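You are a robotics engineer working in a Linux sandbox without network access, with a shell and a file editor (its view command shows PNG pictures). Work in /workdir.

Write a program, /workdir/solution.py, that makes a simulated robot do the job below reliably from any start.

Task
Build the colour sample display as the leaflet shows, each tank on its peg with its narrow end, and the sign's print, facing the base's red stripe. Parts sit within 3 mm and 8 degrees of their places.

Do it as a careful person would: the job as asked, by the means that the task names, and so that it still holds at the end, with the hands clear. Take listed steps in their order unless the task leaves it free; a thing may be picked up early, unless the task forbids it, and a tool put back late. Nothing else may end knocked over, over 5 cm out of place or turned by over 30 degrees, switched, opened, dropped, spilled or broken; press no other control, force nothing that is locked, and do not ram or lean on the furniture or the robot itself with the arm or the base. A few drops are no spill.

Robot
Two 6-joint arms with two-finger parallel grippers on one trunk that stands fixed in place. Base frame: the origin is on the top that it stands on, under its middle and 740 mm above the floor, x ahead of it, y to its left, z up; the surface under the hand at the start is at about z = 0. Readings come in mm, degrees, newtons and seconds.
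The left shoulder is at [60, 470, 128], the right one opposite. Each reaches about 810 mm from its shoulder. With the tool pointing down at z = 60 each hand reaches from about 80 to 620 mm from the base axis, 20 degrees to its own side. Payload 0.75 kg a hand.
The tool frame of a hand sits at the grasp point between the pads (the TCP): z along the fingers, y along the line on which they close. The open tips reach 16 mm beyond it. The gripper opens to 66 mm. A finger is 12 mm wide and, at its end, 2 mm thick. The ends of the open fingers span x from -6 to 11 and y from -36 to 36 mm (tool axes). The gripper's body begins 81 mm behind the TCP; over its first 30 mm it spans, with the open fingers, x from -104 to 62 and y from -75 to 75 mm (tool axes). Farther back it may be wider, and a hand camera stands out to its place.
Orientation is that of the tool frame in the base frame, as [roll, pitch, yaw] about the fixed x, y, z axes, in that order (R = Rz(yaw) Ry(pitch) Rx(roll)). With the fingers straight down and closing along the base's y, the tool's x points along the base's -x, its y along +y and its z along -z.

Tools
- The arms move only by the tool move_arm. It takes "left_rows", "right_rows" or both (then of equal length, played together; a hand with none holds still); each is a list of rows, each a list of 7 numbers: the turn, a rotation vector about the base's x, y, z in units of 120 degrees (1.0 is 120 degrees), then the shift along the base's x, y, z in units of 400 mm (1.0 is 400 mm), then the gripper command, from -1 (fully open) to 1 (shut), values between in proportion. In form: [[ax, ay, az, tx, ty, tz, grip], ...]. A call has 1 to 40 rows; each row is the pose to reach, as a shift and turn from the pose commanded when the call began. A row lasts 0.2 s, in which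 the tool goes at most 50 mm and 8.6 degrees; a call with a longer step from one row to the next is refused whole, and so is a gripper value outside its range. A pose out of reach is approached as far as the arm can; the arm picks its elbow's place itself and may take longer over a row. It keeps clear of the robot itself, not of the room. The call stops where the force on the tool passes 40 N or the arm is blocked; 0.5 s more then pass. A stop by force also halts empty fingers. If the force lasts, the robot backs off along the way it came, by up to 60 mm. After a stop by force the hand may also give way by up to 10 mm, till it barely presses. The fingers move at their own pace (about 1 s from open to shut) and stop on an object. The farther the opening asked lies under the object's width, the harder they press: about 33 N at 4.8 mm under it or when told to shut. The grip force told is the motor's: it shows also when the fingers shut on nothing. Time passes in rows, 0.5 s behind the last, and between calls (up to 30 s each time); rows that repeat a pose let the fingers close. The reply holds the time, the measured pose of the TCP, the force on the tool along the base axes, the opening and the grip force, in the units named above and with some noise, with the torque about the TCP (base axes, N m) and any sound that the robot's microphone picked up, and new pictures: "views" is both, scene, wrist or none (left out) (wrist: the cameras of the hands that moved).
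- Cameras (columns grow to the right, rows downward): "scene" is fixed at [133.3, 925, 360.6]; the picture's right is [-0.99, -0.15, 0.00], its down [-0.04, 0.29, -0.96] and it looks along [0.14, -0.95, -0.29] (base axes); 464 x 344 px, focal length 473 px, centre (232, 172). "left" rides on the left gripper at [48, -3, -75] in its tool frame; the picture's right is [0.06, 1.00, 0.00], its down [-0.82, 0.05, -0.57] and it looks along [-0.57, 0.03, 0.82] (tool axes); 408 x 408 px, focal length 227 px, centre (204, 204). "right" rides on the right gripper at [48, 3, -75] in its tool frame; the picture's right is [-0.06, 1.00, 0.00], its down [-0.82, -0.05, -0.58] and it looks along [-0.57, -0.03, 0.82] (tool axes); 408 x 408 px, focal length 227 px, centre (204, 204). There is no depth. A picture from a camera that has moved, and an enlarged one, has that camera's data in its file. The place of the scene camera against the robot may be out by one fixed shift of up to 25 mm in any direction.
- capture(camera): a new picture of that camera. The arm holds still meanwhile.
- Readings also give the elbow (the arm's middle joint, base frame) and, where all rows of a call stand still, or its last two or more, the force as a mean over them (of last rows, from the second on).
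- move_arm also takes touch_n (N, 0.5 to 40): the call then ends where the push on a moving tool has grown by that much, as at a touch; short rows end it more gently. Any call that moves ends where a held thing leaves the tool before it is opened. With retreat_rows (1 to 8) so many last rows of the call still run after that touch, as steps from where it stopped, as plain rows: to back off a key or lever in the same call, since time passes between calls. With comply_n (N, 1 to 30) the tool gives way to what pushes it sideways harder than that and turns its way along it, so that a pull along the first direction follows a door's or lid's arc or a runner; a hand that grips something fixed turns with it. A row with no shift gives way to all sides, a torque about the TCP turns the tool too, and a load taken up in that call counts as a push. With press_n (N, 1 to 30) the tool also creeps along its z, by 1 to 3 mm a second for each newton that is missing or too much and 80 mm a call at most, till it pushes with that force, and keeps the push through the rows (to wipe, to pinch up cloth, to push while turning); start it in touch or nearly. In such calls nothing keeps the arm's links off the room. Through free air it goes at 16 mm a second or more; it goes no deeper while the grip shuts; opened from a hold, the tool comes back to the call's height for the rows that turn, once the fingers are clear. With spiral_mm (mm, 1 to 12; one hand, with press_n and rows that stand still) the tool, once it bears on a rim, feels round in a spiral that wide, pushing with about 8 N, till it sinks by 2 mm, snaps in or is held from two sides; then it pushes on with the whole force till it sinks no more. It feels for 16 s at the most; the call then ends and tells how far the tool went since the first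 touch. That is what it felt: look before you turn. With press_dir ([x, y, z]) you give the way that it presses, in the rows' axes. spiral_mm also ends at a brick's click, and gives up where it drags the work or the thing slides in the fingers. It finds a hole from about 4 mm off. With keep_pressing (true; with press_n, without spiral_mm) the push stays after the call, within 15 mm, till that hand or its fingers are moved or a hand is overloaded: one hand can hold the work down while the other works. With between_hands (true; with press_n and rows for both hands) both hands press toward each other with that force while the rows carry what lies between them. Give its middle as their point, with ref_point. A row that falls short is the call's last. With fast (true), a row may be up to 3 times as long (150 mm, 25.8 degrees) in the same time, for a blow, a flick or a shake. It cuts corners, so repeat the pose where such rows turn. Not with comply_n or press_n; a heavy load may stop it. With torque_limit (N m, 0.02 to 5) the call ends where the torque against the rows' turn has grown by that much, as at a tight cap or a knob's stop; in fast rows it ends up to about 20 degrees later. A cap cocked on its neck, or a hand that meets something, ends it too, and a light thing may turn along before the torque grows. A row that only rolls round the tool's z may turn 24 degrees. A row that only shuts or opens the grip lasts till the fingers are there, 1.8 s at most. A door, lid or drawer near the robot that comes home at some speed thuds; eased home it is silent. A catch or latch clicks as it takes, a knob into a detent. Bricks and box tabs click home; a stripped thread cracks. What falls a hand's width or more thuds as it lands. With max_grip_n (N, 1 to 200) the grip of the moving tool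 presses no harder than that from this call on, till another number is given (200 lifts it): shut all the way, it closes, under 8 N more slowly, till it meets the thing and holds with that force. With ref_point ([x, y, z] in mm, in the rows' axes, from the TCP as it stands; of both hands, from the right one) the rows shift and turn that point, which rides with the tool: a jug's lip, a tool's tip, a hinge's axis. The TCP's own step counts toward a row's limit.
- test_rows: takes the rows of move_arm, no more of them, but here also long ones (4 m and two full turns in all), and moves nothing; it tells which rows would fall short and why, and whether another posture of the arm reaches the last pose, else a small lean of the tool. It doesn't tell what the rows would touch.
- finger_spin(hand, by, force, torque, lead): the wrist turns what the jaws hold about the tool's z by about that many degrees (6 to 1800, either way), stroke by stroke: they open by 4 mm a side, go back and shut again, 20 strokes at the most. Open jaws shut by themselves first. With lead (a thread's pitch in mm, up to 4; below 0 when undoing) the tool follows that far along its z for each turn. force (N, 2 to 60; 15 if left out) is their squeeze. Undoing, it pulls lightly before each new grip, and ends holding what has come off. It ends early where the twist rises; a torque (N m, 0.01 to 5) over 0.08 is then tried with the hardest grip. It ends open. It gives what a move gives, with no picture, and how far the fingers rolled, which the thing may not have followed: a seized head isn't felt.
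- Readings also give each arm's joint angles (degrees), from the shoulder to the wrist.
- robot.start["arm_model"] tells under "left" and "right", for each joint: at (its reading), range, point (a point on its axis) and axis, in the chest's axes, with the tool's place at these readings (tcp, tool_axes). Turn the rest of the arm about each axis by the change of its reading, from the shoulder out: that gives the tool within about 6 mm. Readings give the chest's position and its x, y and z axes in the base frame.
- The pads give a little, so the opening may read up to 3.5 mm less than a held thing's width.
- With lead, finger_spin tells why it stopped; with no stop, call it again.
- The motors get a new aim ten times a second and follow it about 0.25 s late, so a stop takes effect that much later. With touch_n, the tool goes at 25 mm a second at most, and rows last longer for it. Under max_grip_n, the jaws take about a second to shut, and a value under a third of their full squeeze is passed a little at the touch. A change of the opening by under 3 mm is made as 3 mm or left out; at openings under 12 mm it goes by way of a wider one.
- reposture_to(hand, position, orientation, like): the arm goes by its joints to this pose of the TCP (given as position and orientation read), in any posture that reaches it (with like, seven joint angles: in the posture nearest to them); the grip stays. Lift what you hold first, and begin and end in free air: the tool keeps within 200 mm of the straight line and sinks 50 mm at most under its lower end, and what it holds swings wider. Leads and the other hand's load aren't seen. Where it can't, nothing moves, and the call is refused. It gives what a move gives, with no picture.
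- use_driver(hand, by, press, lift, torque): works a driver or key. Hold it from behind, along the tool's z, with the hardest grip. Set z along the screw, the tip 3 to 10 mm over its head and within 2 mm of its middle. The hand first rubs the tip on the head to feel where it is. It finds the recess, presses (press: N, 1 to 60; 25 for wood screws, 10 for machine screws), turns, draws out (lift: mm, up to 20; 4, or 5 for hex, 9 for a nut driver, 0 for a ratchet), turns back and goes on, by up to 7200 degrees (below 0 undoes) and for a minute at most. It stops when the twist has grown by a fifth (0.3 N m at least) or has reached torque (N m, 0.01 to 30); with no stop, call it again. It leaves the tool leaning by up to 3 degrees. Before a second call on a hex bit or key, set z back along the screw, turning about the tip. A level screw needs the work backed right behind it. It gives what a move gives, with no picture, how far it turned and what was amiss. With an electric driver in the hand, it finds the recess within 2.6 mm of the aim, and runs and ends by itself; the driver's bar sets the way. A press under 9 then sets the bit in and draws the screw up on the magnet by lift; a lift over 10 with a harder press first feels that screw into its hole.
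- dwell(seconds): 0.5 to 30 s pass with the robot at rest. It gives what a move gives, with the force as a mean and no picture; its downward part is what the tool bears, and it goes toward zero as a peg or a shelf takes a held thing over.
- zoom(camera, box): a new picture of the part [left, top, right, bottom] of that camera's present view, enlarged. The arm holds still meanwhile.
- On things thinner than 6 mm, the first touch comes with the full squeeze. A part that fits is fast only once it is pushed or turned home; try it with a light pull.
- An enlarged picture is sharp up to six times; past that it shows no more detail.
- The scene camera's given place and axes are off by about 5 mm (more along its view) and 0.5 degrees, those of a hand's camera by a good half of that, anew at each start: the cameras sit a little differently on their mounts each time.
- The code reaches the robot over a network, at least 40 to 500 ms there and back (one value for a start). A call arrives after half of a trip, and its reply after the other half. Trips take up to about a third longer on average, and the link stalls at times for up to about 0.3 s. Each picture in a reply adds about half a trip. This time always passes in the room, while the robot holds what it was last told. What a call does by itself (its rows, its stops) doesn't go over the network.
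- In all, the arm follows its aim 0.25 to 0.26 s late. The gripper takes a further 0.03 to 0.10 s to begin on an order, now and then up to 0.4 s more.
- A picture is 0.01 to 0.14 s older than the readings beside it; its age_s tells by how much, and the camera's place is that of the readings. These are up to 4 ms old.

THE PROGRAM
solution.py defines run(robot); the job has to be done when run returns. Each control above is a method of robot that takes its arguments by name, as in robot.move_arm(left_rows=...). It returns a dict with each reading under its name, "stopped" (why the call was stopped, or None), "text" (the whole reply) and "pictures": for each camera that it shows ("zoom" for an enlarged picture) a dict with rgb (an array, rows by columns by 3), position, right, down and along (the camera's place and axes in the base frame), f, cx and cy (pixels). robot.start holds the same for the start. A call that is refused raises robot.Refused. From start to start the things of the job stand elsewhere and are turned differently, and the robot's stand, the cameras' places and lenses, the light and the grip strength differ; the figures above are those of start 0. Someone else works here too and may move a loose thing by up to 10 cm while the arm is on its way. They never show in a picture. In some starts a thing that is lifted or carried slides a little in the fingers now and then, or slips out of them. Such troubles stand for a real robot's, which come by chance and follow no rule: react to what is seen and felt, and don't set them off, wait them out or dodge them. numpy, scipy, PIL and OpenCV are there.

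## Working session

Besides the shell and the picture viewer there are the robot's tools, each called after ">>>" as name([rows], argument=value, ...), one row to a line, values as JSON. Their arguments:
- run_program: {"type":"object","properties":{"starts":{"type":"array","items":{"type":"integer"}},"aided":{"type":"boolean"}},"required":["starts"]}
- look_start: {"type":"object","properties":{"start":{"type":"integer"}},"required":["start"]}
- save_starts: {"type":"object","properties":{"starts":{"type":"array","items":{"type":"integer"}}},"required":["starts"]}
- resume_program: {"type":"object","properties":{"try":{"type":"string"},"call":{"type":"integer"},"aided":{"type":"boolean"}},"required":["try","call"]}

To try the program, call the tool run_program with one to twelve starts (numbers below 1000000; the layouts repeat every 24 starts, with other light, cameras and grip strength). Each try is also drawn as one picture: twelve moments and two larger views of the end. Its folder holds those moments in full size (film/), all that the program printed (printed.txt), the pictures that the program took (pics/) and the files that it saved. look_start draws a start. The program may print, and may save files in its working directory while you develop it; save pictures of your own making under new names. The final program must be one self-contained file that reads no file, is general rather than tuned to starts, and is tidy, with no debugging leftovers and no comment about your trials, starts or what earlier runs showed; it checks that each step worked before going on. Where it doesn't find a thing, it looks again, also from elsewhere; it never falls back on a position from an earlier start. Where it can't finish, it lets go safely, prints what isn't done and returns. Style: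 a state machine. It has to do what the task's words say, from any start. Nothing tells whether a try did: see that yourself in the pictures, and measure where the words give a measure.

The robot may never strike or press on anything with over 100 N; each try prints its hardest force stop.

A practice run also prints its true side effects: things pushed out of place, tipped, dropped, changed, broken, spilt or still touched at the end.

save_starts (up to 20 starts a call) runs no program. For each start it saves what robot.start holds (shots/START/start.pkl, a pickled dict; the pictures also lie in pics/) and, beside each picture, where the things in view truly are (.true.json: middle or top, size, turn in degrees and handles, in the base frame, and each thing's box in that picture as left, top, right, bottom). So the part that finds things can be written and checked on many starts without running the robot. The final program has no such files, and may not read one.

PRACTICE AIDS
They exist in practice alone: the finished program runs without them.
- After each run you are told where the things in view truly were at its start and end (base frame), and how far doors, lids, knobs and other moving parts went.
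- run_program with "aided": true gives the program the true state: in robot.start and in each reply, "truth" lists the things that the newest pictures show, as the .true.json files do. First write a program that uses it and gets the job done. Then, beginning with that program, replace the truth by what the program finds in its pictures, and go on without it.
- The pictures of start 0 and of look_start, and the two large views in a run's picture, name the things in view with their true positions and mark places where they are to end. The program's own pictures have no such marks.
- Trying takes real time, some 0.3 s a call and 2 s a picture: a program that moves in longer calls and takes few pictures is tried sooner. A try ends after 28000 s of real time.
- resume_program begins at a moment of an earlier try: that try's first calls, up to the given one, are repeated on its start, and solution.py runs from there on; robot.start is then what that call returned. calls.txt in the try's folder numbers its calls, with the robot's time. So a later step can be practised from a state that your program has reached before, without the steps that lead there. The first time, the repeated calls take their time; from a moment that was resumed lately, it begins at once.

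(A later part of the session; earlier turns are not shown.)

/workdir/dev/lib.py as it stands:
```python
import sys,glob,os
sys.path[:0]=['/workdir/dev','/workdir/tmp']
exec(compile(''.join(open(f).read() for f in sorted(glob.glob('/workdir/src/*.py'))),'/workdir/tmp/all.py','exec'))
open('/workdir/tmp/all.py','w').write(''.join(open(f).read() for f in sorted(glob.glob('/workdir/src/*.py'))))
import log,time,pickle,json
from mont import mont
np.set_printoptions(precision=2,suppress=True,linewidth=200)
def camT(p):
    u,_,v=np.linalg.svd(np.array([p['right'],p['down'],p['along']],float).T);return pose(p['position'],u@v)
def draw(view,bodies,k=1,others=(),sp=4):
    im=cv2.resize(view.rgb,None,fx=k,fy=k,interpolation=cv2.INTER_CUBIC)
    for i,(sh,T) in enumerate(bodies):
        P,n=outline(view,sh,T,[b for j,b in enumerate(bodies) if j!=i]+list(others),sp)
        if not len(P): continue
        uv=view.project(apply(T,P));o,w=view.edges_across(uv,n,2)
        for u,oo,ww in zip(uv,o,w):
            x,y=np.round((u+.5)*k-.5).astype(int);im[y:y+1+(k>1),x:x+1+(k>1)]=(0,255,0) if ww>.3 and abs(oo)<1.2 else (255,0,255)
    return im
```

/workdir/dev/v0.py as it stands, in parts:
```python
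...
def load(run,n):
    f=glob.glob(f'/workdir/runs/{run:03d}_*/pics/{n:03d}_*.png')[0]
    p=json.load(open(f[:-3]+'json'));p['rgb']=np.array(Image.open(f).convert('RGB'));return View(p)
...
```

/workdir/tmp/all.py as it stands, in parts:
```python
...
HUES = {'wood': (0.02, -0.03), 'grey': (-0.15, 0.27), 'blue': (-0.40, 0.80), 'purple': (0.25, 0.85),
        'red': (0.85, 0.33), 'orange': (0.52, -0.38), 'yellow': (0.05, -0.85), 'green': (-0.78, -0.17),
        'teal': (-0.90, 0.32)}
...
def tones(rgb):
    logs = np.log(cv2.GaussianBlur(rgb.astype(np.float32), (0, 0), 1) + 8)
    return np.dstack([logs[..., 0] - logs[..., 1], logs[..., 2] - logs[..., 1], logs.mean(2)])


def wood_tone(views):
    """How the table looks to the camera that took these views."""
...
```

View /workdir/runs/033_start221/film.png

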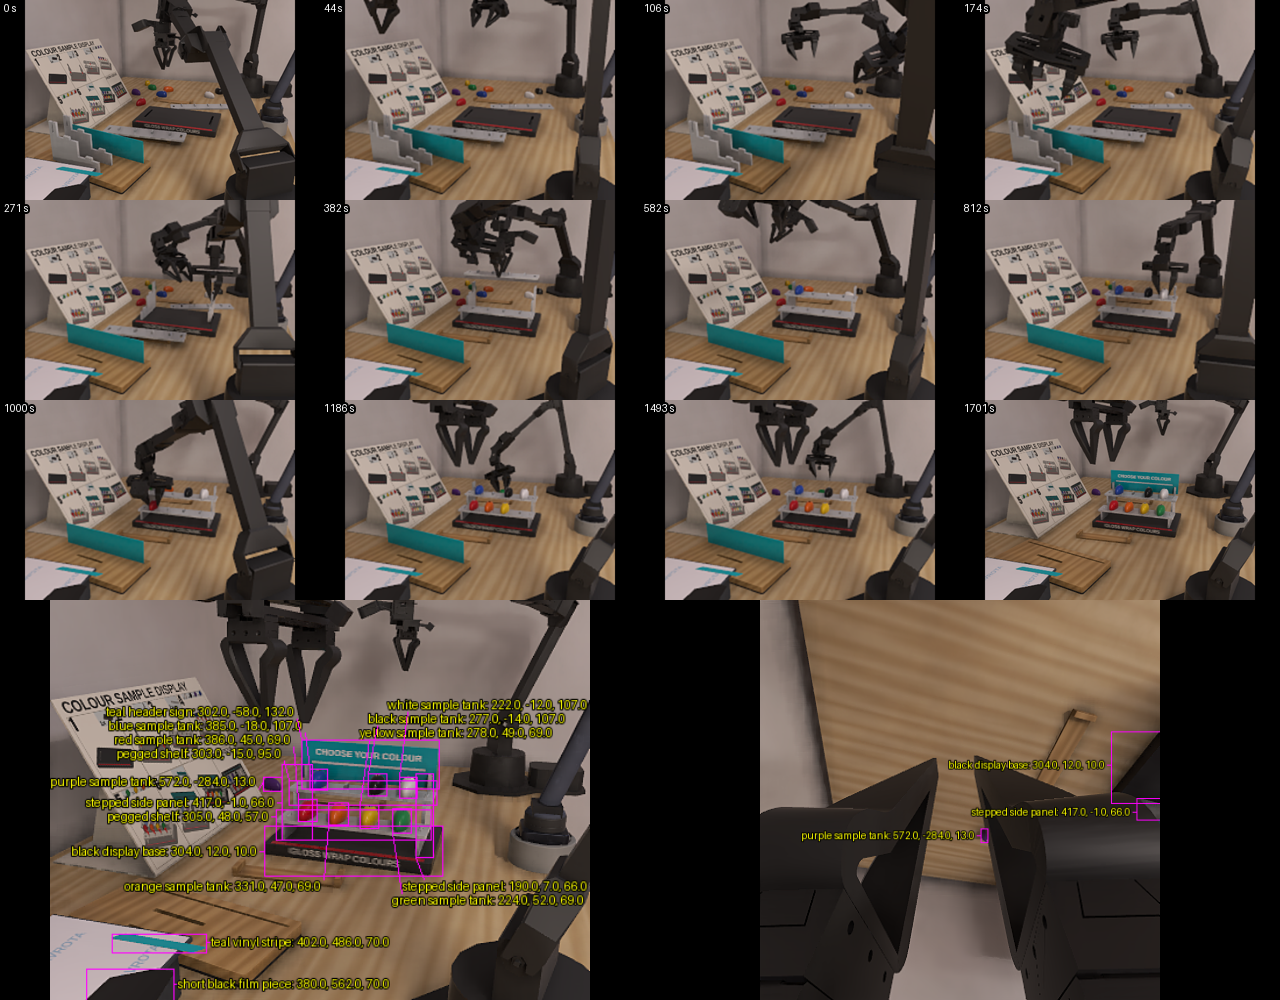

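```bash
cd /workdir/dev; cat replay.py | head -70; cat ../runs/033_start221/pics/021_right.json; head -30 ../runs/033_start221/calls.txt
```

```text
"""rebuilds cell state and views from a run's log"""
from fake import *
class Run:
    def __init__(s,run):
        s.L=log.read(run);s.start=int(str(run).split('_')[1]);s.calls=[None];s.views={};s.states=[];s.measures=[];s.fits=[]
        for n,k,r in s.L[1:]:
            if n!='note': s.calls.append((n,k,r))
            elif k[0]=='view': s.views[k[6]]=k
            elif k[0]=='state': s.states.append(k)
            elif k[0]=='measure': s.measures.append(k)
            elif k[0]=='fit': s.fits.append(k)
        f=Fake(0);f.start=s.L[0][2];f.r=dict(f.start);s.robot=f;s.cell=Cell(f)
    def restore(s,snap,c=None):
        c=c or s.cell
        for t,(T,seated) in zip(c.things,snap['things']): t.T,t.seated,t.holder=T,seated,None
        for a,d in zip(c.arms,snap['arms']):
            for k,v in d.items():
                if k!='part': setattr(a,k,v)
            a.part=None if d['part'] is None else c.things[d['part']]
            if a.part:
                a.part.holder=a;G=a.grasp;y=np.round(G[:3,1]);Rr=Rotation.align_vectors([y],[G[:3,1]])[0].as_matrix()@G[:3,:3];p=apply(G,PAD)*(1-abs(y))
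                a.hold=Hold(a,d.get('held',pose(p-Rr@PAD,Rr)),d['width'],d.get('firm',True))
        for t,m in zip(c.things,snap.get('more',[])): t.source,t.near=m[:2]
        c.walls.T=snap['walls'];s.part=None if snap['part'] is None else c.things[snap['part']];s.plain=snap['plain']
        return c
    def view(s,n):
        k=s.views[n];c=s.restore(k[7]);a=c.left if k[1]=='left' else c.right
        v=View(a,list(s.calls[n][2]['pictures'].values())[0]);v.truth=s.calls[n][2].get('truth');v.n=n;return v
    def truth(s,n,name):
        return [t for t in s.calls[n][2].get('truth') or [] if name in t['name']]
{"position": [406.1, -496.1, 424.2], "right": [-0.7441, -0.587, -0.3189], "down": [-0.6278, 0.7777, 0.0329], "along": [0.2287, 0.2247, -0.9472], "f": 226.7, "cx": 204.0, "cy": 204.0, "age_s": 0.028}1 3.0 s move_arm
2 3.1 s capture
3 5.7 s move_arm
4 5.8 s capture
5 7.3 s move_arm
6 9.5 s move_arm
7 9.6 s capture
8 12.5 s move_arm
9 12.6 s capture
10 14.9 s move_arm
11 14.9 s capture
12 18.1 s move_arm
13 18.1 s capture
14 22.4 s move_arm
15 22.4 s capture
16 24.4 s move_arm
17 24.4 s capture
18 28.3 s move_arm
19 28.4 s capture
20 37.5 s move_arm
21 37.5 s capture
22 41.0 s move_arm
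23 41.1 s capture
24 43.9 s move_arm
25 44.0 s capture
26 53.3 s move_arm
27 56.7 s move_arm
28 56.7 s capture
29 61.7 s move_arm
30 61.8 s capture
```

```bash
cd /workdir; cat src/l_builder.py
```

```text
# ----------------------------------------------------------------------------------------------
# The job, as a state machine: each state is a method that returns the next one
# ----------------------------------------------------------------------------------------------
SURVEY_VIEWS, SIGHTINGS, MAX_SETBACKS = 6, 8, 12


class Builder:
    def __init__(self, robot):
        self.cell = Cell(robot)
        self.scout = Scout(self.cell)
        self.planner = Planner(self.cell, self.scout)
        self.hands = Hands(self.cell, self.scout, self.planner)
        self.part = self.plan = None
        self.setbacks, self.abandoned = collections.Counter(), {}

    def run(self):
        state = self.survey
        while state is not None:
            try:
                state = state()
            except Setback as setback:
                state = self.recover(setback)

    # Getting ready
    def survey(self):
        for arm in self.cell.arms:
            self.scout.survey(arm, SURVEY_VIEWS)
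        return self.calibrate

    def calibrate(self):
        cell, scout = self.cell, self.scout
        calibration = scout.first_sighting()
        if calibration is None or not all(scout.calibrate(arm, calibration, SIGHTINGS) for arm in cell.arms[::-1]):
            raise Setback('the base was not seen well enough')
        cell.base.T = calibration.base()
        for view in scout.views:
            view.follow_calibration()
        return self.take_stock

    def take_stock(self):
        cell, scout = self.cell, self.scout
        scout.measure_walls()
        cell.leaflet.T = scout.identify(cell.leaflet, scout.views)
        self.find_rack()
        for part in cell.shelves + sorted(cell.tanks, key=lambda tank: tank.colour in SHADES):
            part.T = scout.identify(part, scout.views)
        return self.choose_part

    def find_rack(self):
        if not self.scout.find_rack():
            raise Setback('the rack was not found')
        return self.find_part

    # One part after the other, in the leaflet's order
    def choose_part(self):
        cell = self.cell
        frame_stands = not any(part in self.abandoned for part in cell.panels + cell.shelves)
        self.plan = None
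        self.part = next((part for part in cell.parts if not part.seated and part not in self.abandoned), None)
        return self.find_part if self.part is not None and frame_stands else self.finish

    def find_part(self):
        part, cell = self.part, self.cell
        if part in cell.racked and self.setbacks[part] < 4:
            if part.T is None or not self.scout.inspect(part)[0]:
                raise RackMoved('it is not in the rack')
        elif not self.scout.find(part):
            self.setbacks[part] += MAX_SETBACKS // 3
            raise Setback('it was not found')
        found, place = part.T, cell.base.T @ part.place
        if norm(found[:3, 3] - place[:3, 3]) < 5:
            if self.hands.gauge.confirm(part, [self.scout.looked_last]):
                return self.choose_part
            part.T = found
        return self.make_plan

    def find_display(self):
        base, stood = self.cell.base, self.cell.base.T
        self.cell.move_display(on_table(base.T) if self.scout.find(base) else stood)
        return self.find_part if self.part.holder is None else self.make_plan

    def make_plan(self):
        self.plan = self.planner.plan(self.part)
        if self.plan is None:
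            self.setbacks[self.part] += 1
            raise Setback('there is no way to take it to its place')
        if self.part.holder is None:
            return self.pick
        return self.hand_over if self.plan.taker else self.seat if self.plan.rest is None else self.relay

    def pick(self):
        self.hands.pick(self.part, self.plan.hold)
        return self.make_plan

    def hand_over(self):
        self.hands.hand_over(self.part, self.plan.goal, self.plan.taker)
        return self.make_plan

    def relay(self):
        self.hands.set_down(self.part, self.plan.goal)
        self.part.T = self.plan.rest
        self.setbacks[self.part] += 1
        if self.setbacks[self.part] > MAX_SETBACKS:
            raise Setback('it does not come to lie so that it can be fitted')
        return self.find_part

    def seat(self):
        self.hands.seat(self.part, self.plan.goal)
        return self.choose_part

    # When a step fails
    def recover(self, setback):
        """Frees the hands from their close work, and picks the state in which to go on."""
        part = self.part
        self.setbacks[part] += MAX_SETBACKS // 3 if isinstance(setback, Bump) else 1
        self.scout.wary = True
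        if self.plan is not None:
            self.planner.failed.append((part, self.plan.hold))
            self.plan = None
        for arm in self.cell.arms:
            try:
                if arm.part is not None and not arm.grips(arm.hold.width):
                    self.hands.let_go(arm)
                    if part.holder is None:
                        part.near, part.T = part.T, self.cell.landing(part)
                elif arm.part is None and arm.grip == 1:
                    arm.set_opening(opening_for(arm.opening + 5))
                self.hands.withdraw(arm)
            except Setback:
                self.setbacks[part] += 1
        if self.setbacks[part] > MAX_SETBACKS:
            self.abandoned[part] = str(setback)
            return self.finish if part is None else self.put_aside
        if part is None:
            return self.survey if self.cell.base.T is None else self.take_stock
        if isinstance(setback, DisplayMoved):
            return self.find_display
        if isinstance(setback, RackMoved):
            return self.find_rack
        if isinstance(setback, BadHold) and part.holder is not None and part.shape in (TANK, SHELF):
            return self.put_aside
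        return self.find_part if part.holder is None else self.make_plan

    def put_aside(self):
        """Puts a part that can't be placed as it is held back where it came from, or on the table."""
        part = self.part
        if part.holder is not None and self.setbacks[part] < 2 * MAX_SETBACKS:
            spot = self.planner.resting_place(part)
            if spot is not None:
                self.hands.set_down(part, spot)
        return self.choose_part if part.holder is None else self.finish if part in self.abandoned else self.make_plan

    def finish(self):
        for arm in self.cell.arms:
            try:
                self.cell.travel(arm, PARKED)
            except Setback as setback:
                print(f'The {arm.name} arm was not parked: {setback}.')
            if arm.part is not None:
                print(f'The {arm.name} hand keeps hold of the {arm.part.name}, as there is no safe spot to leave it.')
        for part in self.cell.parts:
            if not part.seated:
                print(f'Not done: {part.name}, {self.abandoned.get(part, "as an earlier step is not done")}.')


def run(robot):
    Builder(robot).run()
```

```bash
cd /workdir/dev; cat > p1.py <<'E'
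from fake import *
import glob,json,sys
from PIL import Image
run=sys.argv[1];P=np.array(list(map(float,sys.argv[2:5])))
tiles=[];rows=[]
files=sorted(glob.glob(f'../runs/{run}/pics/*_right.png'))
class V: pass
vs=[]
for f in files[1:7]:
    v=V();v.rgb=np.array(Image.open(f).convert('RGB'));v.blind=np.zeros(v.rgb.shape[:2],np.uint8);v.blind[250:]=1;vs.append(v)
wood=wood_tone(vs);print('wood',wood)
for f in files:
    j=json.load(open(f[:-3]+'json'));R=np.array([j['right'],j['down'],j['along']]);l=R@(P-j['position'])
    if l[2]<50 or l[2]>600: continue
    u,v=l[:2]/l[2]*j['f']+[j['cx'],j['cy']]
    if not(35<u<373 and 35<v<250): continue
    im=np.array(Image.open(f).convert('RGB'));u,v=int(u),int(v);h=34
    c=im[v-h:v+h,u-h:u+h];t=(tones(im)-wood)[v-h:v+h,u-h:u+h]
    hues=np.array(list(HUES.values()),np.float32)
    k=(np.clip(t[...,:2],(-.9,-.75),.9)@hues.T-(hues**2).sum(1)/2).argmax(2)
    pal=np.array([(200,160,110),(128,128,128),(0,0,255),(160,0,200),(255,0,0),(255,140,0),(255,255,0),(0,200,0),(0,200,200)],np.uint8)
    tiles.append(cv2.resize(np.vstack([c,pal[k]]),None,fx=2,fy=2,interpolation=0))
    m=(t[...,2]<-.6)&(t[...,1]>.35)
    print(f[-13:],int(l[2]),m.sum(),np.median(t[m],0).round(2) if m.any() else '',np.median(c[m],0) if m.any() else '',np.bincount(k[m],minlength=9))
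tiles=tiles[:27];tiles+=[tiles[0]*0]*(-len(tiles)%9)
Image.fromarray(np.vstack([np.hstack(tiles[i:i+9]) for i in range(0,len(tiles),9)])).save('../tmp/p1.png')
E
python3 p1.py 033_start221 572 -284 13 | head -40
```

```text
wood [ 0.22 -0.28  4.71]
000_right.png 423 239 [ 0.33  0.95 -0.84] [45. 23. 53.] [  0  13   0 226   0   0   0   0   0]
018_right.png 504 123 [ 0.29  0.86 -0.77] [49. 26. 53.] [  0  11   0 112   0   0   0   0   0]
021_right.png 475 194 [ 0.3   0.92 -0.92] [41.5 20.  46.5] [  0   9   0 185   0   0   0   0   0]
023_right.png 440 209 [ 0.32  0.98 -0.69] [52. 26. 64.] [  0   4   0 205   0   0   0   0   0]
026_right.png 409 85 [ 0.27  0.87 -0.69] [52. 27. 61.] [ 0  3  0 82  0  0  0  0  0]
031_right.png 389 0   [0 0 0 0 0 0 0 0 0]
310_right.png 364 316 [ 0.32  0.99 -0.68] [54. 28. 66.] [  0  11   0 305   0   0   0   0   0]
314_right.png 415 102 [ 0.25  0.82 -0.67] [53.5 29.  59. ] [ 0  3  0 99  0  0  0  0  0]
317_right.png 455 0   [0 0 0 0 0 0 0 0 0]
319_right.png 313 0   [0 0 0 0 0 0 0 0 0]
325_right.png 415 229 [ 0.28  0.89 -0.79] [48. 25. 52.] [  0  16   0 213   0   0   0   0   0]
327_right.png 374 122 [ 0.31  0.93 -0.65] [57.  28.5 67. ] [  0   2   0 120   0   0   0   0   0]
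342_right.png 451 95 [ 0.32  0.95 -0.64] [55. 27. 67.] [ 0  0  0 95  0  0  0  0  0]
344_right.png 424 138 [ 0.3   0.92 -0.64] [55. 28. 67.] [  0   7   0 131   0   0   0   0   0]
346_right.png 401 93 [ 0.28  0.89 -0.66] [54. 29. 64.] [ 0  0  0 93  0  0  0  0  0]
350_right.png 444 162 [ 0.27  0.89 -0.65] [54. 29. 65.] [  0   9   0 153   0   0   0   0   0]
361_right.png 412 129 [ 0.27  0.86 -0.69] [53. 28. 60.] [  0   7   0 122   0   0   0   0   0]
363_right.png 436 209 [ 0.3   0.88 -0.77] [48. 26. 53.] [  0  21   0 188   0   0   0   0   0]
365_right.png 365 311 [ 0.32  1.   -0.66] [55. 28. 69.] [  0   4   0 307   0   0   0   0   0]
367_right.png 447 72 [ 0.34  0.97 -0.64] [57.  29.  69.5] [ 0  0  0 72  0  0  0  0  0]
370_right.png 368 229 [ 0.28  0.9  -0.72] [50. 27. 59.] [  0  16   0 213   0   0   0   0   0]
374_right.png 347 450 [ 0.3   0.97 -0.75] [49. 25. 59.] [  0  26   0 424   0   0   0   0   0]
381_right.png 332 381 [ 0.33  1.   -0.69] [54. 27. 64.] [  0  15   0 366   0   0   0   0   0]
390_right.png 440 3 [ 0.2   0.78 -0.63] [57. 33. 68.] [0 0 0 3 0 0 0 0 0]
392_right.png 303 558 [ 0.33  1.03 -0.7 ] [52. 27. 64.] [  0  11   0 547   0   0   0   0   0]
394_right.png 373 227 [ 0.32  0.96 -0.66] [55. 28. 67.] [  0   6   0 221   0   0   0   0   0]
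396_right.png 413 69 [ 0.3   0.91 -0.64] [56. 28. 66.] [ 0  2  0 67  0  0  0  0  0]
400_right.png 432 149 [ 0.28  0.87 -0.74] [49. 26. 56.] [  0  15   0 134   0   0   0   0   0]
409_right.png 429 124 [ 0.26  0.87 -0.68] [52. 27. 61.] [  0   6   0 118   0   0   0   0   0]
415_right.png 429 145 [ 0.3   0.92 -0.71] [51. 27. 59.] [  0  12   0 133   0   0   0   0   0]
419_right.png 449 115 [ 0.29  0.91 -0.68] [53. 27. 62.] [  0   5   0 110   0   0   0   0   0]
423_right.png 369 74 [ 0.3   0.88 -0.64] [54. 29. 63.] [ 0  0  0 74  0  0  0  0  0]
426_right.png 306 497 [ 0.34  1.01 -0.72] [51. 26. 61.] [  0  31   0 466   0   0   0   0   0]
430_right.png 398 201 [ 0.31  0.97 -0.66] [54. 27. 67.] [  0   4   0 197   0   0   0   0   0]
432_right.png 390 172 [ 0.26  0.87 -0.7 ] [52. 28. 60.] [  0  11   0 161   0   0   0   0   0]
434_right.png 345 286 [ 0.31  0.95 -0.71] [52. 27. 62.] [  0  10   0 276   0   0   0   0   0]
436_right.png 314 382 [ 0.3   0.93 -0.71] [52. 28. 60.] [  0  29   0 353   0   0   0   0   0]
540_right.png 433 122 [ 0.3   0.91 -0.69] [52. 27. 61.] [  0   3   0 119   0   0   0   0   0]
561_right.png 189 576 [ 0.32  0.9  -0.75] [53. 27. 57.] [  0  61   0 515   0   0   0   0   0]
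```

View /workdir/tmp/p1.png

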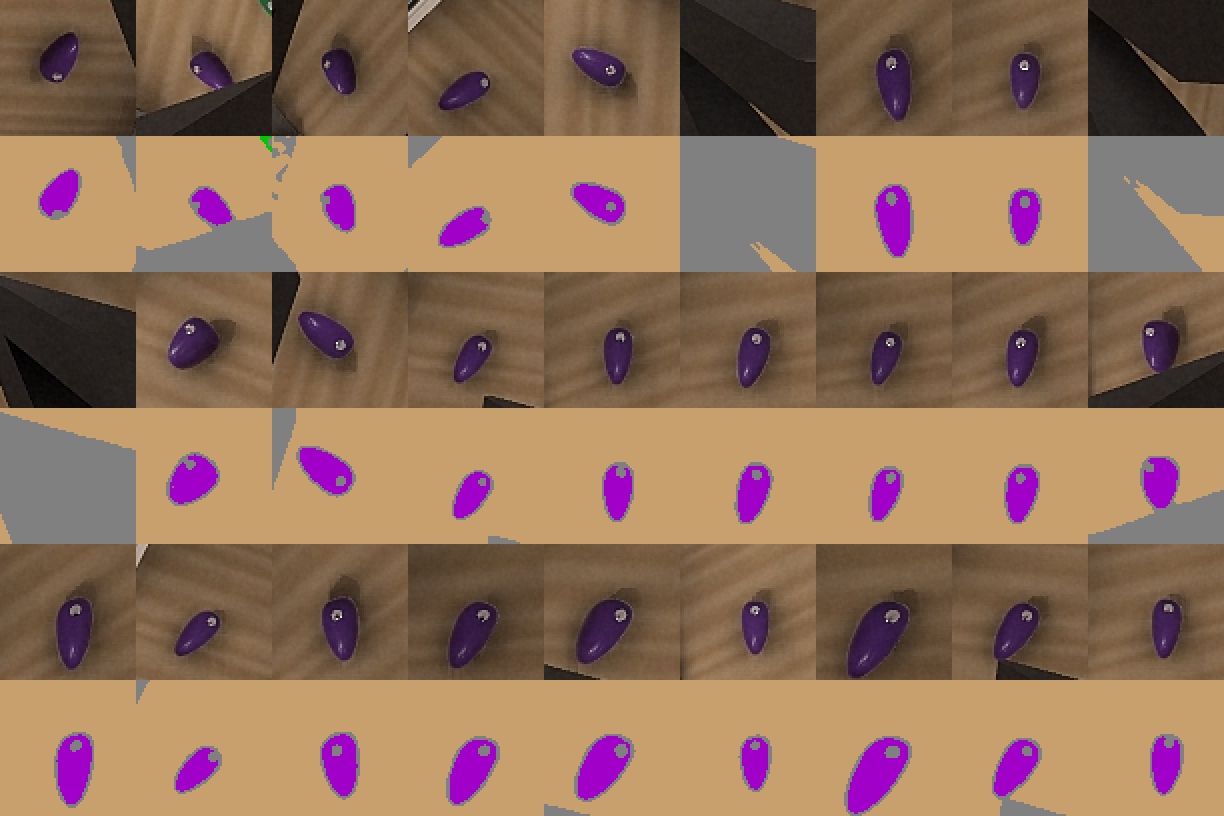

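```bash
cd /workdir; cat src/f_cell.py; sed -n 1,80p src/c_fit.py; grep -n "LEAFLET" src/*.py
```

```text
# ----------------------------------------------------------------------------------------------
# The work cell: what stands where, getting about in it, and looking at it
# ----------------------------------------------------------------------------------------------
MARGIN, FLOOR_MARGIN = 16.0, 45.0
LEVERS = np.array([9.0, 10, 7, 4, 4, 2.5])  # mm that the hand goes for a degree of each joint
HAND_REACH = np.array([(-120, 0, 60), (120, 0, 60), (0, 78, -90), (0, -78, -90)])
UNSEEN_TABLE = solid_shape(grid((-60, 800), (-700, 900), (0, 110)), grid((580, 900), (260, 900), (0, 320)))
UNSEEN_LEAFLET = solid_shape(np.vstack([grid((460, 800), (-270, 320), [0]), grid((645, 800), (-270, 320), [270])]))
POSTER_ROLLS = grid((-165, 0), (930, 1500), (0, 320))
WALLS = solid_shape(grid((0, 200), (-200, 2000), (0, 900)), grid((-2000, 200), (-200, 0), (0, 900)), POSTER_ROLLS)
CLUTTER = solid_shape(grid((150, 900), (0, 600), (0, 80)))
NEAREST_CORNER = np.array([735.0, -580, 0])


class Thing:
    """Something on the table. T is None while its pose is unknown; it was picked from source, and last known near."""

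    def __init__(self, name, shape, colour, T=None):
        self.name, self.shape, self.colour, self.T = name, shape, colour, T
        self.kind, self.holder, self.place, self.seated = KINDS.get(shape), None, None, False
        self.source = self.near = None

    @property
    def body(self):
        return self.shape, self.T if self.holder is None else self.holder.tool @ inv(self.holder.grasp)

    def solids(self, colour=None):
        """Its solids; given a colour, only those that may show it."""
        shape, T = self.body
        if colour in (None, 'printed', *SHADES) and shape is not RACK or self.colour in ('printed', colour):
            return [apply(T, solid) for solid in shape.solids]
        return [apply(T, STRIPE)] * (shape is BASE and colour == 'red')


class Cell:
    """Both arms and what is known of the things."""

    def __init__(self, robot):
        self.robot = robot
        self.arms = self.left, self.right = Arm(robot, 'left'), Arm(robot, 'right')
        self.left.other, self.right.other = self.right, self.left
        self.base, self.rack = Thing('base', BASE, 'black'), Thing('rack', RACK, 'wood')
        self.leaflet, self.sign = Thing('leaflet', LEAFLET, 'printed'), Thing('sign', SIGN, 'teal')
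        self.panels = [Thing('side panel', PANEL, 'pale') for _ in range(2)]
        self.shelves = [Thing('shelf', SHELF, 'white') for _ in range(2)]
        self.tanks = [Thing(colour + ' tank', TANK, colour) for colour in UPPER_ROW + LOWER_ROW]
        self.parts = self.panels + self.shelves + self.tanks + [self.sign]
        places = ([(x, 9, 0) for x in SLOTS] + [(0, -36, 36), (0, 28, 74)]
                  + [(x, y, z) for y, z in ((28, 74), (-36, 36)) for x in PEGS] + [(0, 70, 76)])
        for part, place in zip(self.parts, places):
            part.place = pose(place)
        self.things = [self.base, self.rack, self.leaflet] + self.parts
        self.walls = Thing('walls', WALLS, 'printed', pose(NEAREST_CORNER))
        self.room = [Thing('fixtures', FIXTURES, 'printed', np.eye(4)), self.walls]
        self.rng = np.random.default_rng(0)

    @property
    def racked(self):
        """The parts that have not been taken from the rack, with their poses in it."""
        return {part: P for part, P in zip(self.panels + [self.sign], IN_RACK) if part.source is None}

    def free_arms(self, point):
        """The arms that hold nothing, the nearest to the point first."""
        return sorted((arm for arm in self.arms if arm.part is None), key=lambda arm: norm(arm.shoulder - point))

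    def move_display(self, T):
        self.base.T = T
        for part in self.parts:
            if part.seated:
                part.T = T @ part.place

    def bodies(self, *skip):
        return [thing.body for thing in self.things if thing.T is not None and thing not in skip]

    def known(self, *skip):
        """The room and the things that have been located."""
        things = self.room + [thing for thing in self.things if thing.T is not None and thing not in skip]
        if self.rack.T is not None:
            things.append(Thing('clutter', CLUTTER, 'printed', pose((self.rack.T[1, 3] + 92) * Y)))
        return things

    def obstacles(self, *skip):
        """All that is known, and whatever may be where nothing has been located yet."""
        unseen = [UNSEEN_TABLE] * (self.rack.T is None) + [UNSEEN_LEAFLET] * (self.leaflet.T is None)
        return [thing.body for thing in self.known(*skip)] + [(shape, np.eye(4)) for shape in unseen]

    def landing(self, part):
        """Where a part that has left the fingers is to be looked for first: at its source, or else right below."""
        if norm((part.T - part.source)[:2, 3]) < 40:
            return part.source
        poses = shifted(part.T, -np.outer(np.arange(0, 500), Z))
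        spheres = placed(poses, np.pad(part.shape.skin, ((0, 0), (0, 1))))
        return poses[(np.minimum(gaps(spheres, self.bodies(part)), heights(spheres)) < 0.5).argmax()]

    def clearance(self, arm, qs, alone=False):
        """For each joint vector, the room round the arm and its load. MARGIN is enough to travel."""
        load = None if arm.part is None else apply(inv(arm.grasp), arm.part.shape.skin)
        spheres = arm.spheres(qs, arm.opening, load)
        room = np.minimum(gaps(spheres, self.obstacles(arm.part)), heights(spheres) * MARGIN / FLOOR_MARGIN)
        room = np.min([room, arm.own_gaps(qs, arm.opening, load)] + [40 * effort(qs - q) for q in arm.bumps], 0)
        return room if alone else np.minimum(room, gaps(spheres, arm.other.bodies(), 60.0) / 2)

    # Getting about
    def passable(self, arm, a, b, ends):
        """Whether the straight way between two joint vectors is clear. Next to the route's ends, less room will do."""
        qs = np.linspace(a, b, int((abs(b - a) * LEVERS).sum() / 18) + 2)
        corners = apply(arm.forward(qs), HAND_REACH)
        need = MARGIN
        for q, room in ends:
            away = np.linalg.norm(corners - apply(arm.forward(q), HAND_REACH), axis=2).max(1)
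            need = np.minimum(need, room - 1.5 + 0.15 * np.maximum(away - 30, 0))
        return all((self.clearance(arm, qs[k::4]) >= need[k::4]).all() for k in (2, 0, 1, 3) if k < len(qs))

    def vias(self, arm, start, goal):
        """Joint vectors worth passing through: first those that lead up and away from the ends, then any."""
        def hoisted(q, angle):
            return q + angle * np.array([0, -1, 0, 0, 1, 0])

        yield goal
        for step in (1, 2, 3.5, 6):
            for q in (start, goal):
                tool = arm.tool_at(q)
                yield hoisted(q, 5 * step)
                yield from (arm.joints_for(T) for T in (shifted(tool, 35 * step * Z), tool @ pose(-35 * step * Z)))
                around = arm.joints_for(shifted(tool, 25 * step * unit(self.rng.standard_normal((24, 3)))))
                yield around[self.clearance(arm, around).argmax()]
            yield hoisted((start + goal) / 2, 7 * step)
        for _ in range(150):
            shares = np.clip(self.rng.normal(self.rng.random(), 0.4, 6), 0, 1)
            yield hoisted(start + (goal - start) * shares + self.rng.normal(0, 12, 6), self.rng.uniform(0, 35))

    def route(self, arm, goal):
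        """Joint vectors that lead to the goal through free air, or None. Ways are grown from both ends."""
        def extended(ways, q):
            nearest = sorted(ways, key=lambda way: effort(way[-1] - q))[:2]
            return next((way + [q] for way in nearest if self.passable(arm, way[-1], q, ends)), None)

        def shortened(way):
            k = next(k for k in range(len(way) - 1, 0, -1) if k == 1 or self.passable(arm, way[0], way[k], ends))
            return [way[k]] + (shortened(way[k:]) if k < len(way) - 1 else [])

        ends = list(zip((arm.q, goal), self.clearance(arm, np.array([arm.q, goal]))))
        trees = [[arm.q]], [[goal]]
        for q in self.vias(arm, arm.q, goal):
            out, back = (extended(ways, q if q is goal else np.clip(q, LOW + 2, HIGH - 2)) for ways in trees)
            if out and back:
                return shortened(out + back[-2::-1])
            for ways, way in zip(trees, (out, back)):
                if way and q is not goal:
                    ways.append(way)
        return None

    def travel(self, arm, goal):
        """Takes the arm to a joint vector, after parking the other arm if that is in the way. False if it can't."""
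        if abs(goal - arm.q).max() < 1:
            return True
        crowded = gaps(arm.spheres(goal[None], MAX_OPENING), arm.other.bodies(), 60.0)[0] < 2 * MARGIN
        way = None if crowded and arm.other.part is None else self.route(arm, goal)
        if way is None and arm.other.part is None and abs(arm.other.q - PARKED).max() > 5:
            arm.other.drive(self.route(arm.other, PARKED) or [])
            way = self.route(arm, goal)
        arm.drive(way or [])
        return way is not None

    # Looking
    def look(self, arm, points=None):
        """A view from the arm's camera, enlarged round the points if any are given."""
        box = None if points is None else arm.box_round(points)
        if box is None:
            picture = self.robot.capture(camera=arm.name)['pictures'][arm.name]
        else:
            picture = self.robot.zoom(camera=arm.name, box=box)['pictures']['zoom']
        return View(arm, picture)

    def viewpoints(self, arm, targets, distances, count):
        """Free joint vectors from which the camera has one of the target points before it, at such a distance."""
        size = 3000
        yaw, lean, roll = (self.rng.uniform(*limits, size) for limits in ((-180, 180), (-40, 65), (-35, 35)))
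        R = upright(yaw, lean, roll)
        sight = R @ unit(np.array([-0.15, 0, 1]))
        eyes = self.rng.choice(targets, size) - sight * self.rng.uniform(*distances, (size, 1))
        tools = pose(eyes - R @ arm.mount[:3, 3], R)
        tools = tools[arm.room(tools) > 7][:3 * count]
        if not len(tools):
            return []
        qs = arm.joints_for(tools)
        qs = qs[np.argsort(effort(qs - arm.q) * self.rng.random(len(qs)))][:2 * count]
        return qs[self.clearance(arm, qs, alone=arm.other.part is None) >= MARGIN][:count]

    def go_to_best(self, arm, qs, worth):
        """Goes to the viewpoint whose camera is worth most, given the way there. False if none can be reached."""
        values = np.array([worth(Camera(arm, q)) / (1 + effort(q - arm.q) / 25) for q in qs])
        return any(values[k] > 0 and self.travel(arm, qs[k]) for k in np.argsort(-values)[:4])

    def look_from_best(self, arm, qs, worth, points=None):
        return self.look(arm, points) if self.go_to_best(arm, qs, worth) else None


def effort(turns):
    """Roughly the seconds that such turns of the joints take."""
    return np.linalg.norm(turns * [1.2, 1.3, 1.1, 1, 1, 1], axis=-1) / 40


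# ----------------------------------------------------------------------------------------------
# Pictures, and fitting a known shape to their edges
# ----------------------------------------------------------------------------------------------
BINS = 8
POINTS_ALIKE = 6  # so many neighbours along an edge share their error


def sample(image, uv):
    uv = uv.astype(np.float32)
    return cv2.remap(image, uv[..., 0], uv[..., 1], cv2.INTER_CUBIC, borderMode=cv2.BORDER_REPLICATE)


class Camera:
    """An arm's camera at the joint vector q: its pose T, and as blind what the robot itself hides."""

    def __init__(self, arm, q, picture=None):
        picture = picture or arm.robot.start['pictures'][arm.name]
        self.arm, self.q, self.f = arm, q, picture['f']
        self.stance = arm.opening, arm.other.q, arm.other.opening
        self.centre = np.array([picture['cx'], picture['cy']]) - 0.5
        self.size = np.array(picture['rgb'].shape[1::-1])
        self.follow_calibration()

    def follow_calibration(self):
        self.T = self.arm.camera_at(self.q)
        self.blind = cv2.dilate(self.mask(self.arm.covers(self.q, *self.stance)), np.ones((5, 5), np.uint8))

    @property
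    def eye(self):
        return self.T[:3, 3]

    def moved(self, M):
        camera = copy.copy(self)
        camera.T = M @ self.T
        return camera

    def project(self, points):
        local = (np.asarray(points, float) - self.eye) @ self.T[:3, :3]
        return local[..., :2] / np.maximum(local[..., 2:], 1e-2) * self.f + self.centre

    def mask(self, solids):
        """The pixels that these convex solids, given by their corners, take up."""
        mask = np.zeros(self.size[::-1], np.uint8)
        for corners in solids:
            depth = (corners - self.eye) @ self.T[:3, 2] - 4
            front, behind = corners[depth > 0], corners[depth <= 0]
            if len(front):
                share = depth[depth > 0, None] / (depth[depth > 0, None] - depth[depth <= 0])
                cuts = front[:, None] + share[..., None] * (behind - front[:, None])
                uv = np.clip(self.project(np.vstack([front, cuts.reshape(-1, 3)])), -30000, 30000)
                cv2.fillConvexPoly(mask, cv2.convexHull(np.round(uv).astype(np.int32)), 1)
        return mask

    def jacobian(self, points, origin):
        """How the pixels of points move when their body is nudged about origin: (n, 2, 6)."""
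        local = (points - self.eye) @ self.T[:3, :3]
        axes, depth = self.T[:3, :3].T, local[:, 2, None, None]
        shift = self.f / depth * (axes[:2] - local[:, :2, None] / depth * axes[2])
        return np.concatenate([np.cross((points - origin)[:, None], shift) * RAD, shift], 2)

    def rays(self, uv):
        xy = (np.asarray(uv, float) - self.centre) / self.f
        return np.concatenate([xy, np.ones(xy.shape[:-1] + (1,))], -1) @ self.T[:3, :3].T

    def on_plane(self, uv, height):
        rays = self.rays(uv)
        return self.eye + rays * ((height - self.eye[2]) / np.minimum(rays[..., 2:], -1e-3))

    def sees(self, points, margin=4):
        uv = self.project(points)
        inside = ((uv >= margin) & (uv <= self.size - 1 - margin)).all(-1)
        u, v = np.moveaxis(np.where(inside[..., None], uv, 0).round().astype(int), -1, 0)
        return inside & (self.blind[v, u] == 0) & ((points - self.eye) @ self.T[:3, 2] > 10)


class View(Camera):
    """A camera with the picture that it has just taken."""

src/b_shapes.py:172:LEAFLET = leaflet_shape()
src/e_find.py:177:    Kind(LEAFLET, (on_leaflet((-198, -180, -90, 0, 90, 180, 198), (12, 35, 80, 150)), np.vstack([
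src/f_cell.py:10:UNSEEN_LEAFLET = solid_shape(np.vstack([grid((460, 800), (-270, 320), [0]), grid((645, 800), (-270, 320), [270])]))
src/f_cell.py:45:        self.leaflet, self.sign = Thing('leaflet', LEAFLET, 'printed'), Thing('sign', SIGN, 'teal')
src/f_cell.py:86:        unseen = [UNSEEN_TABLE] * (self.rack.T is None) + [UNSEEN_LEAFLET] * (self.leaflet.T is None)
```

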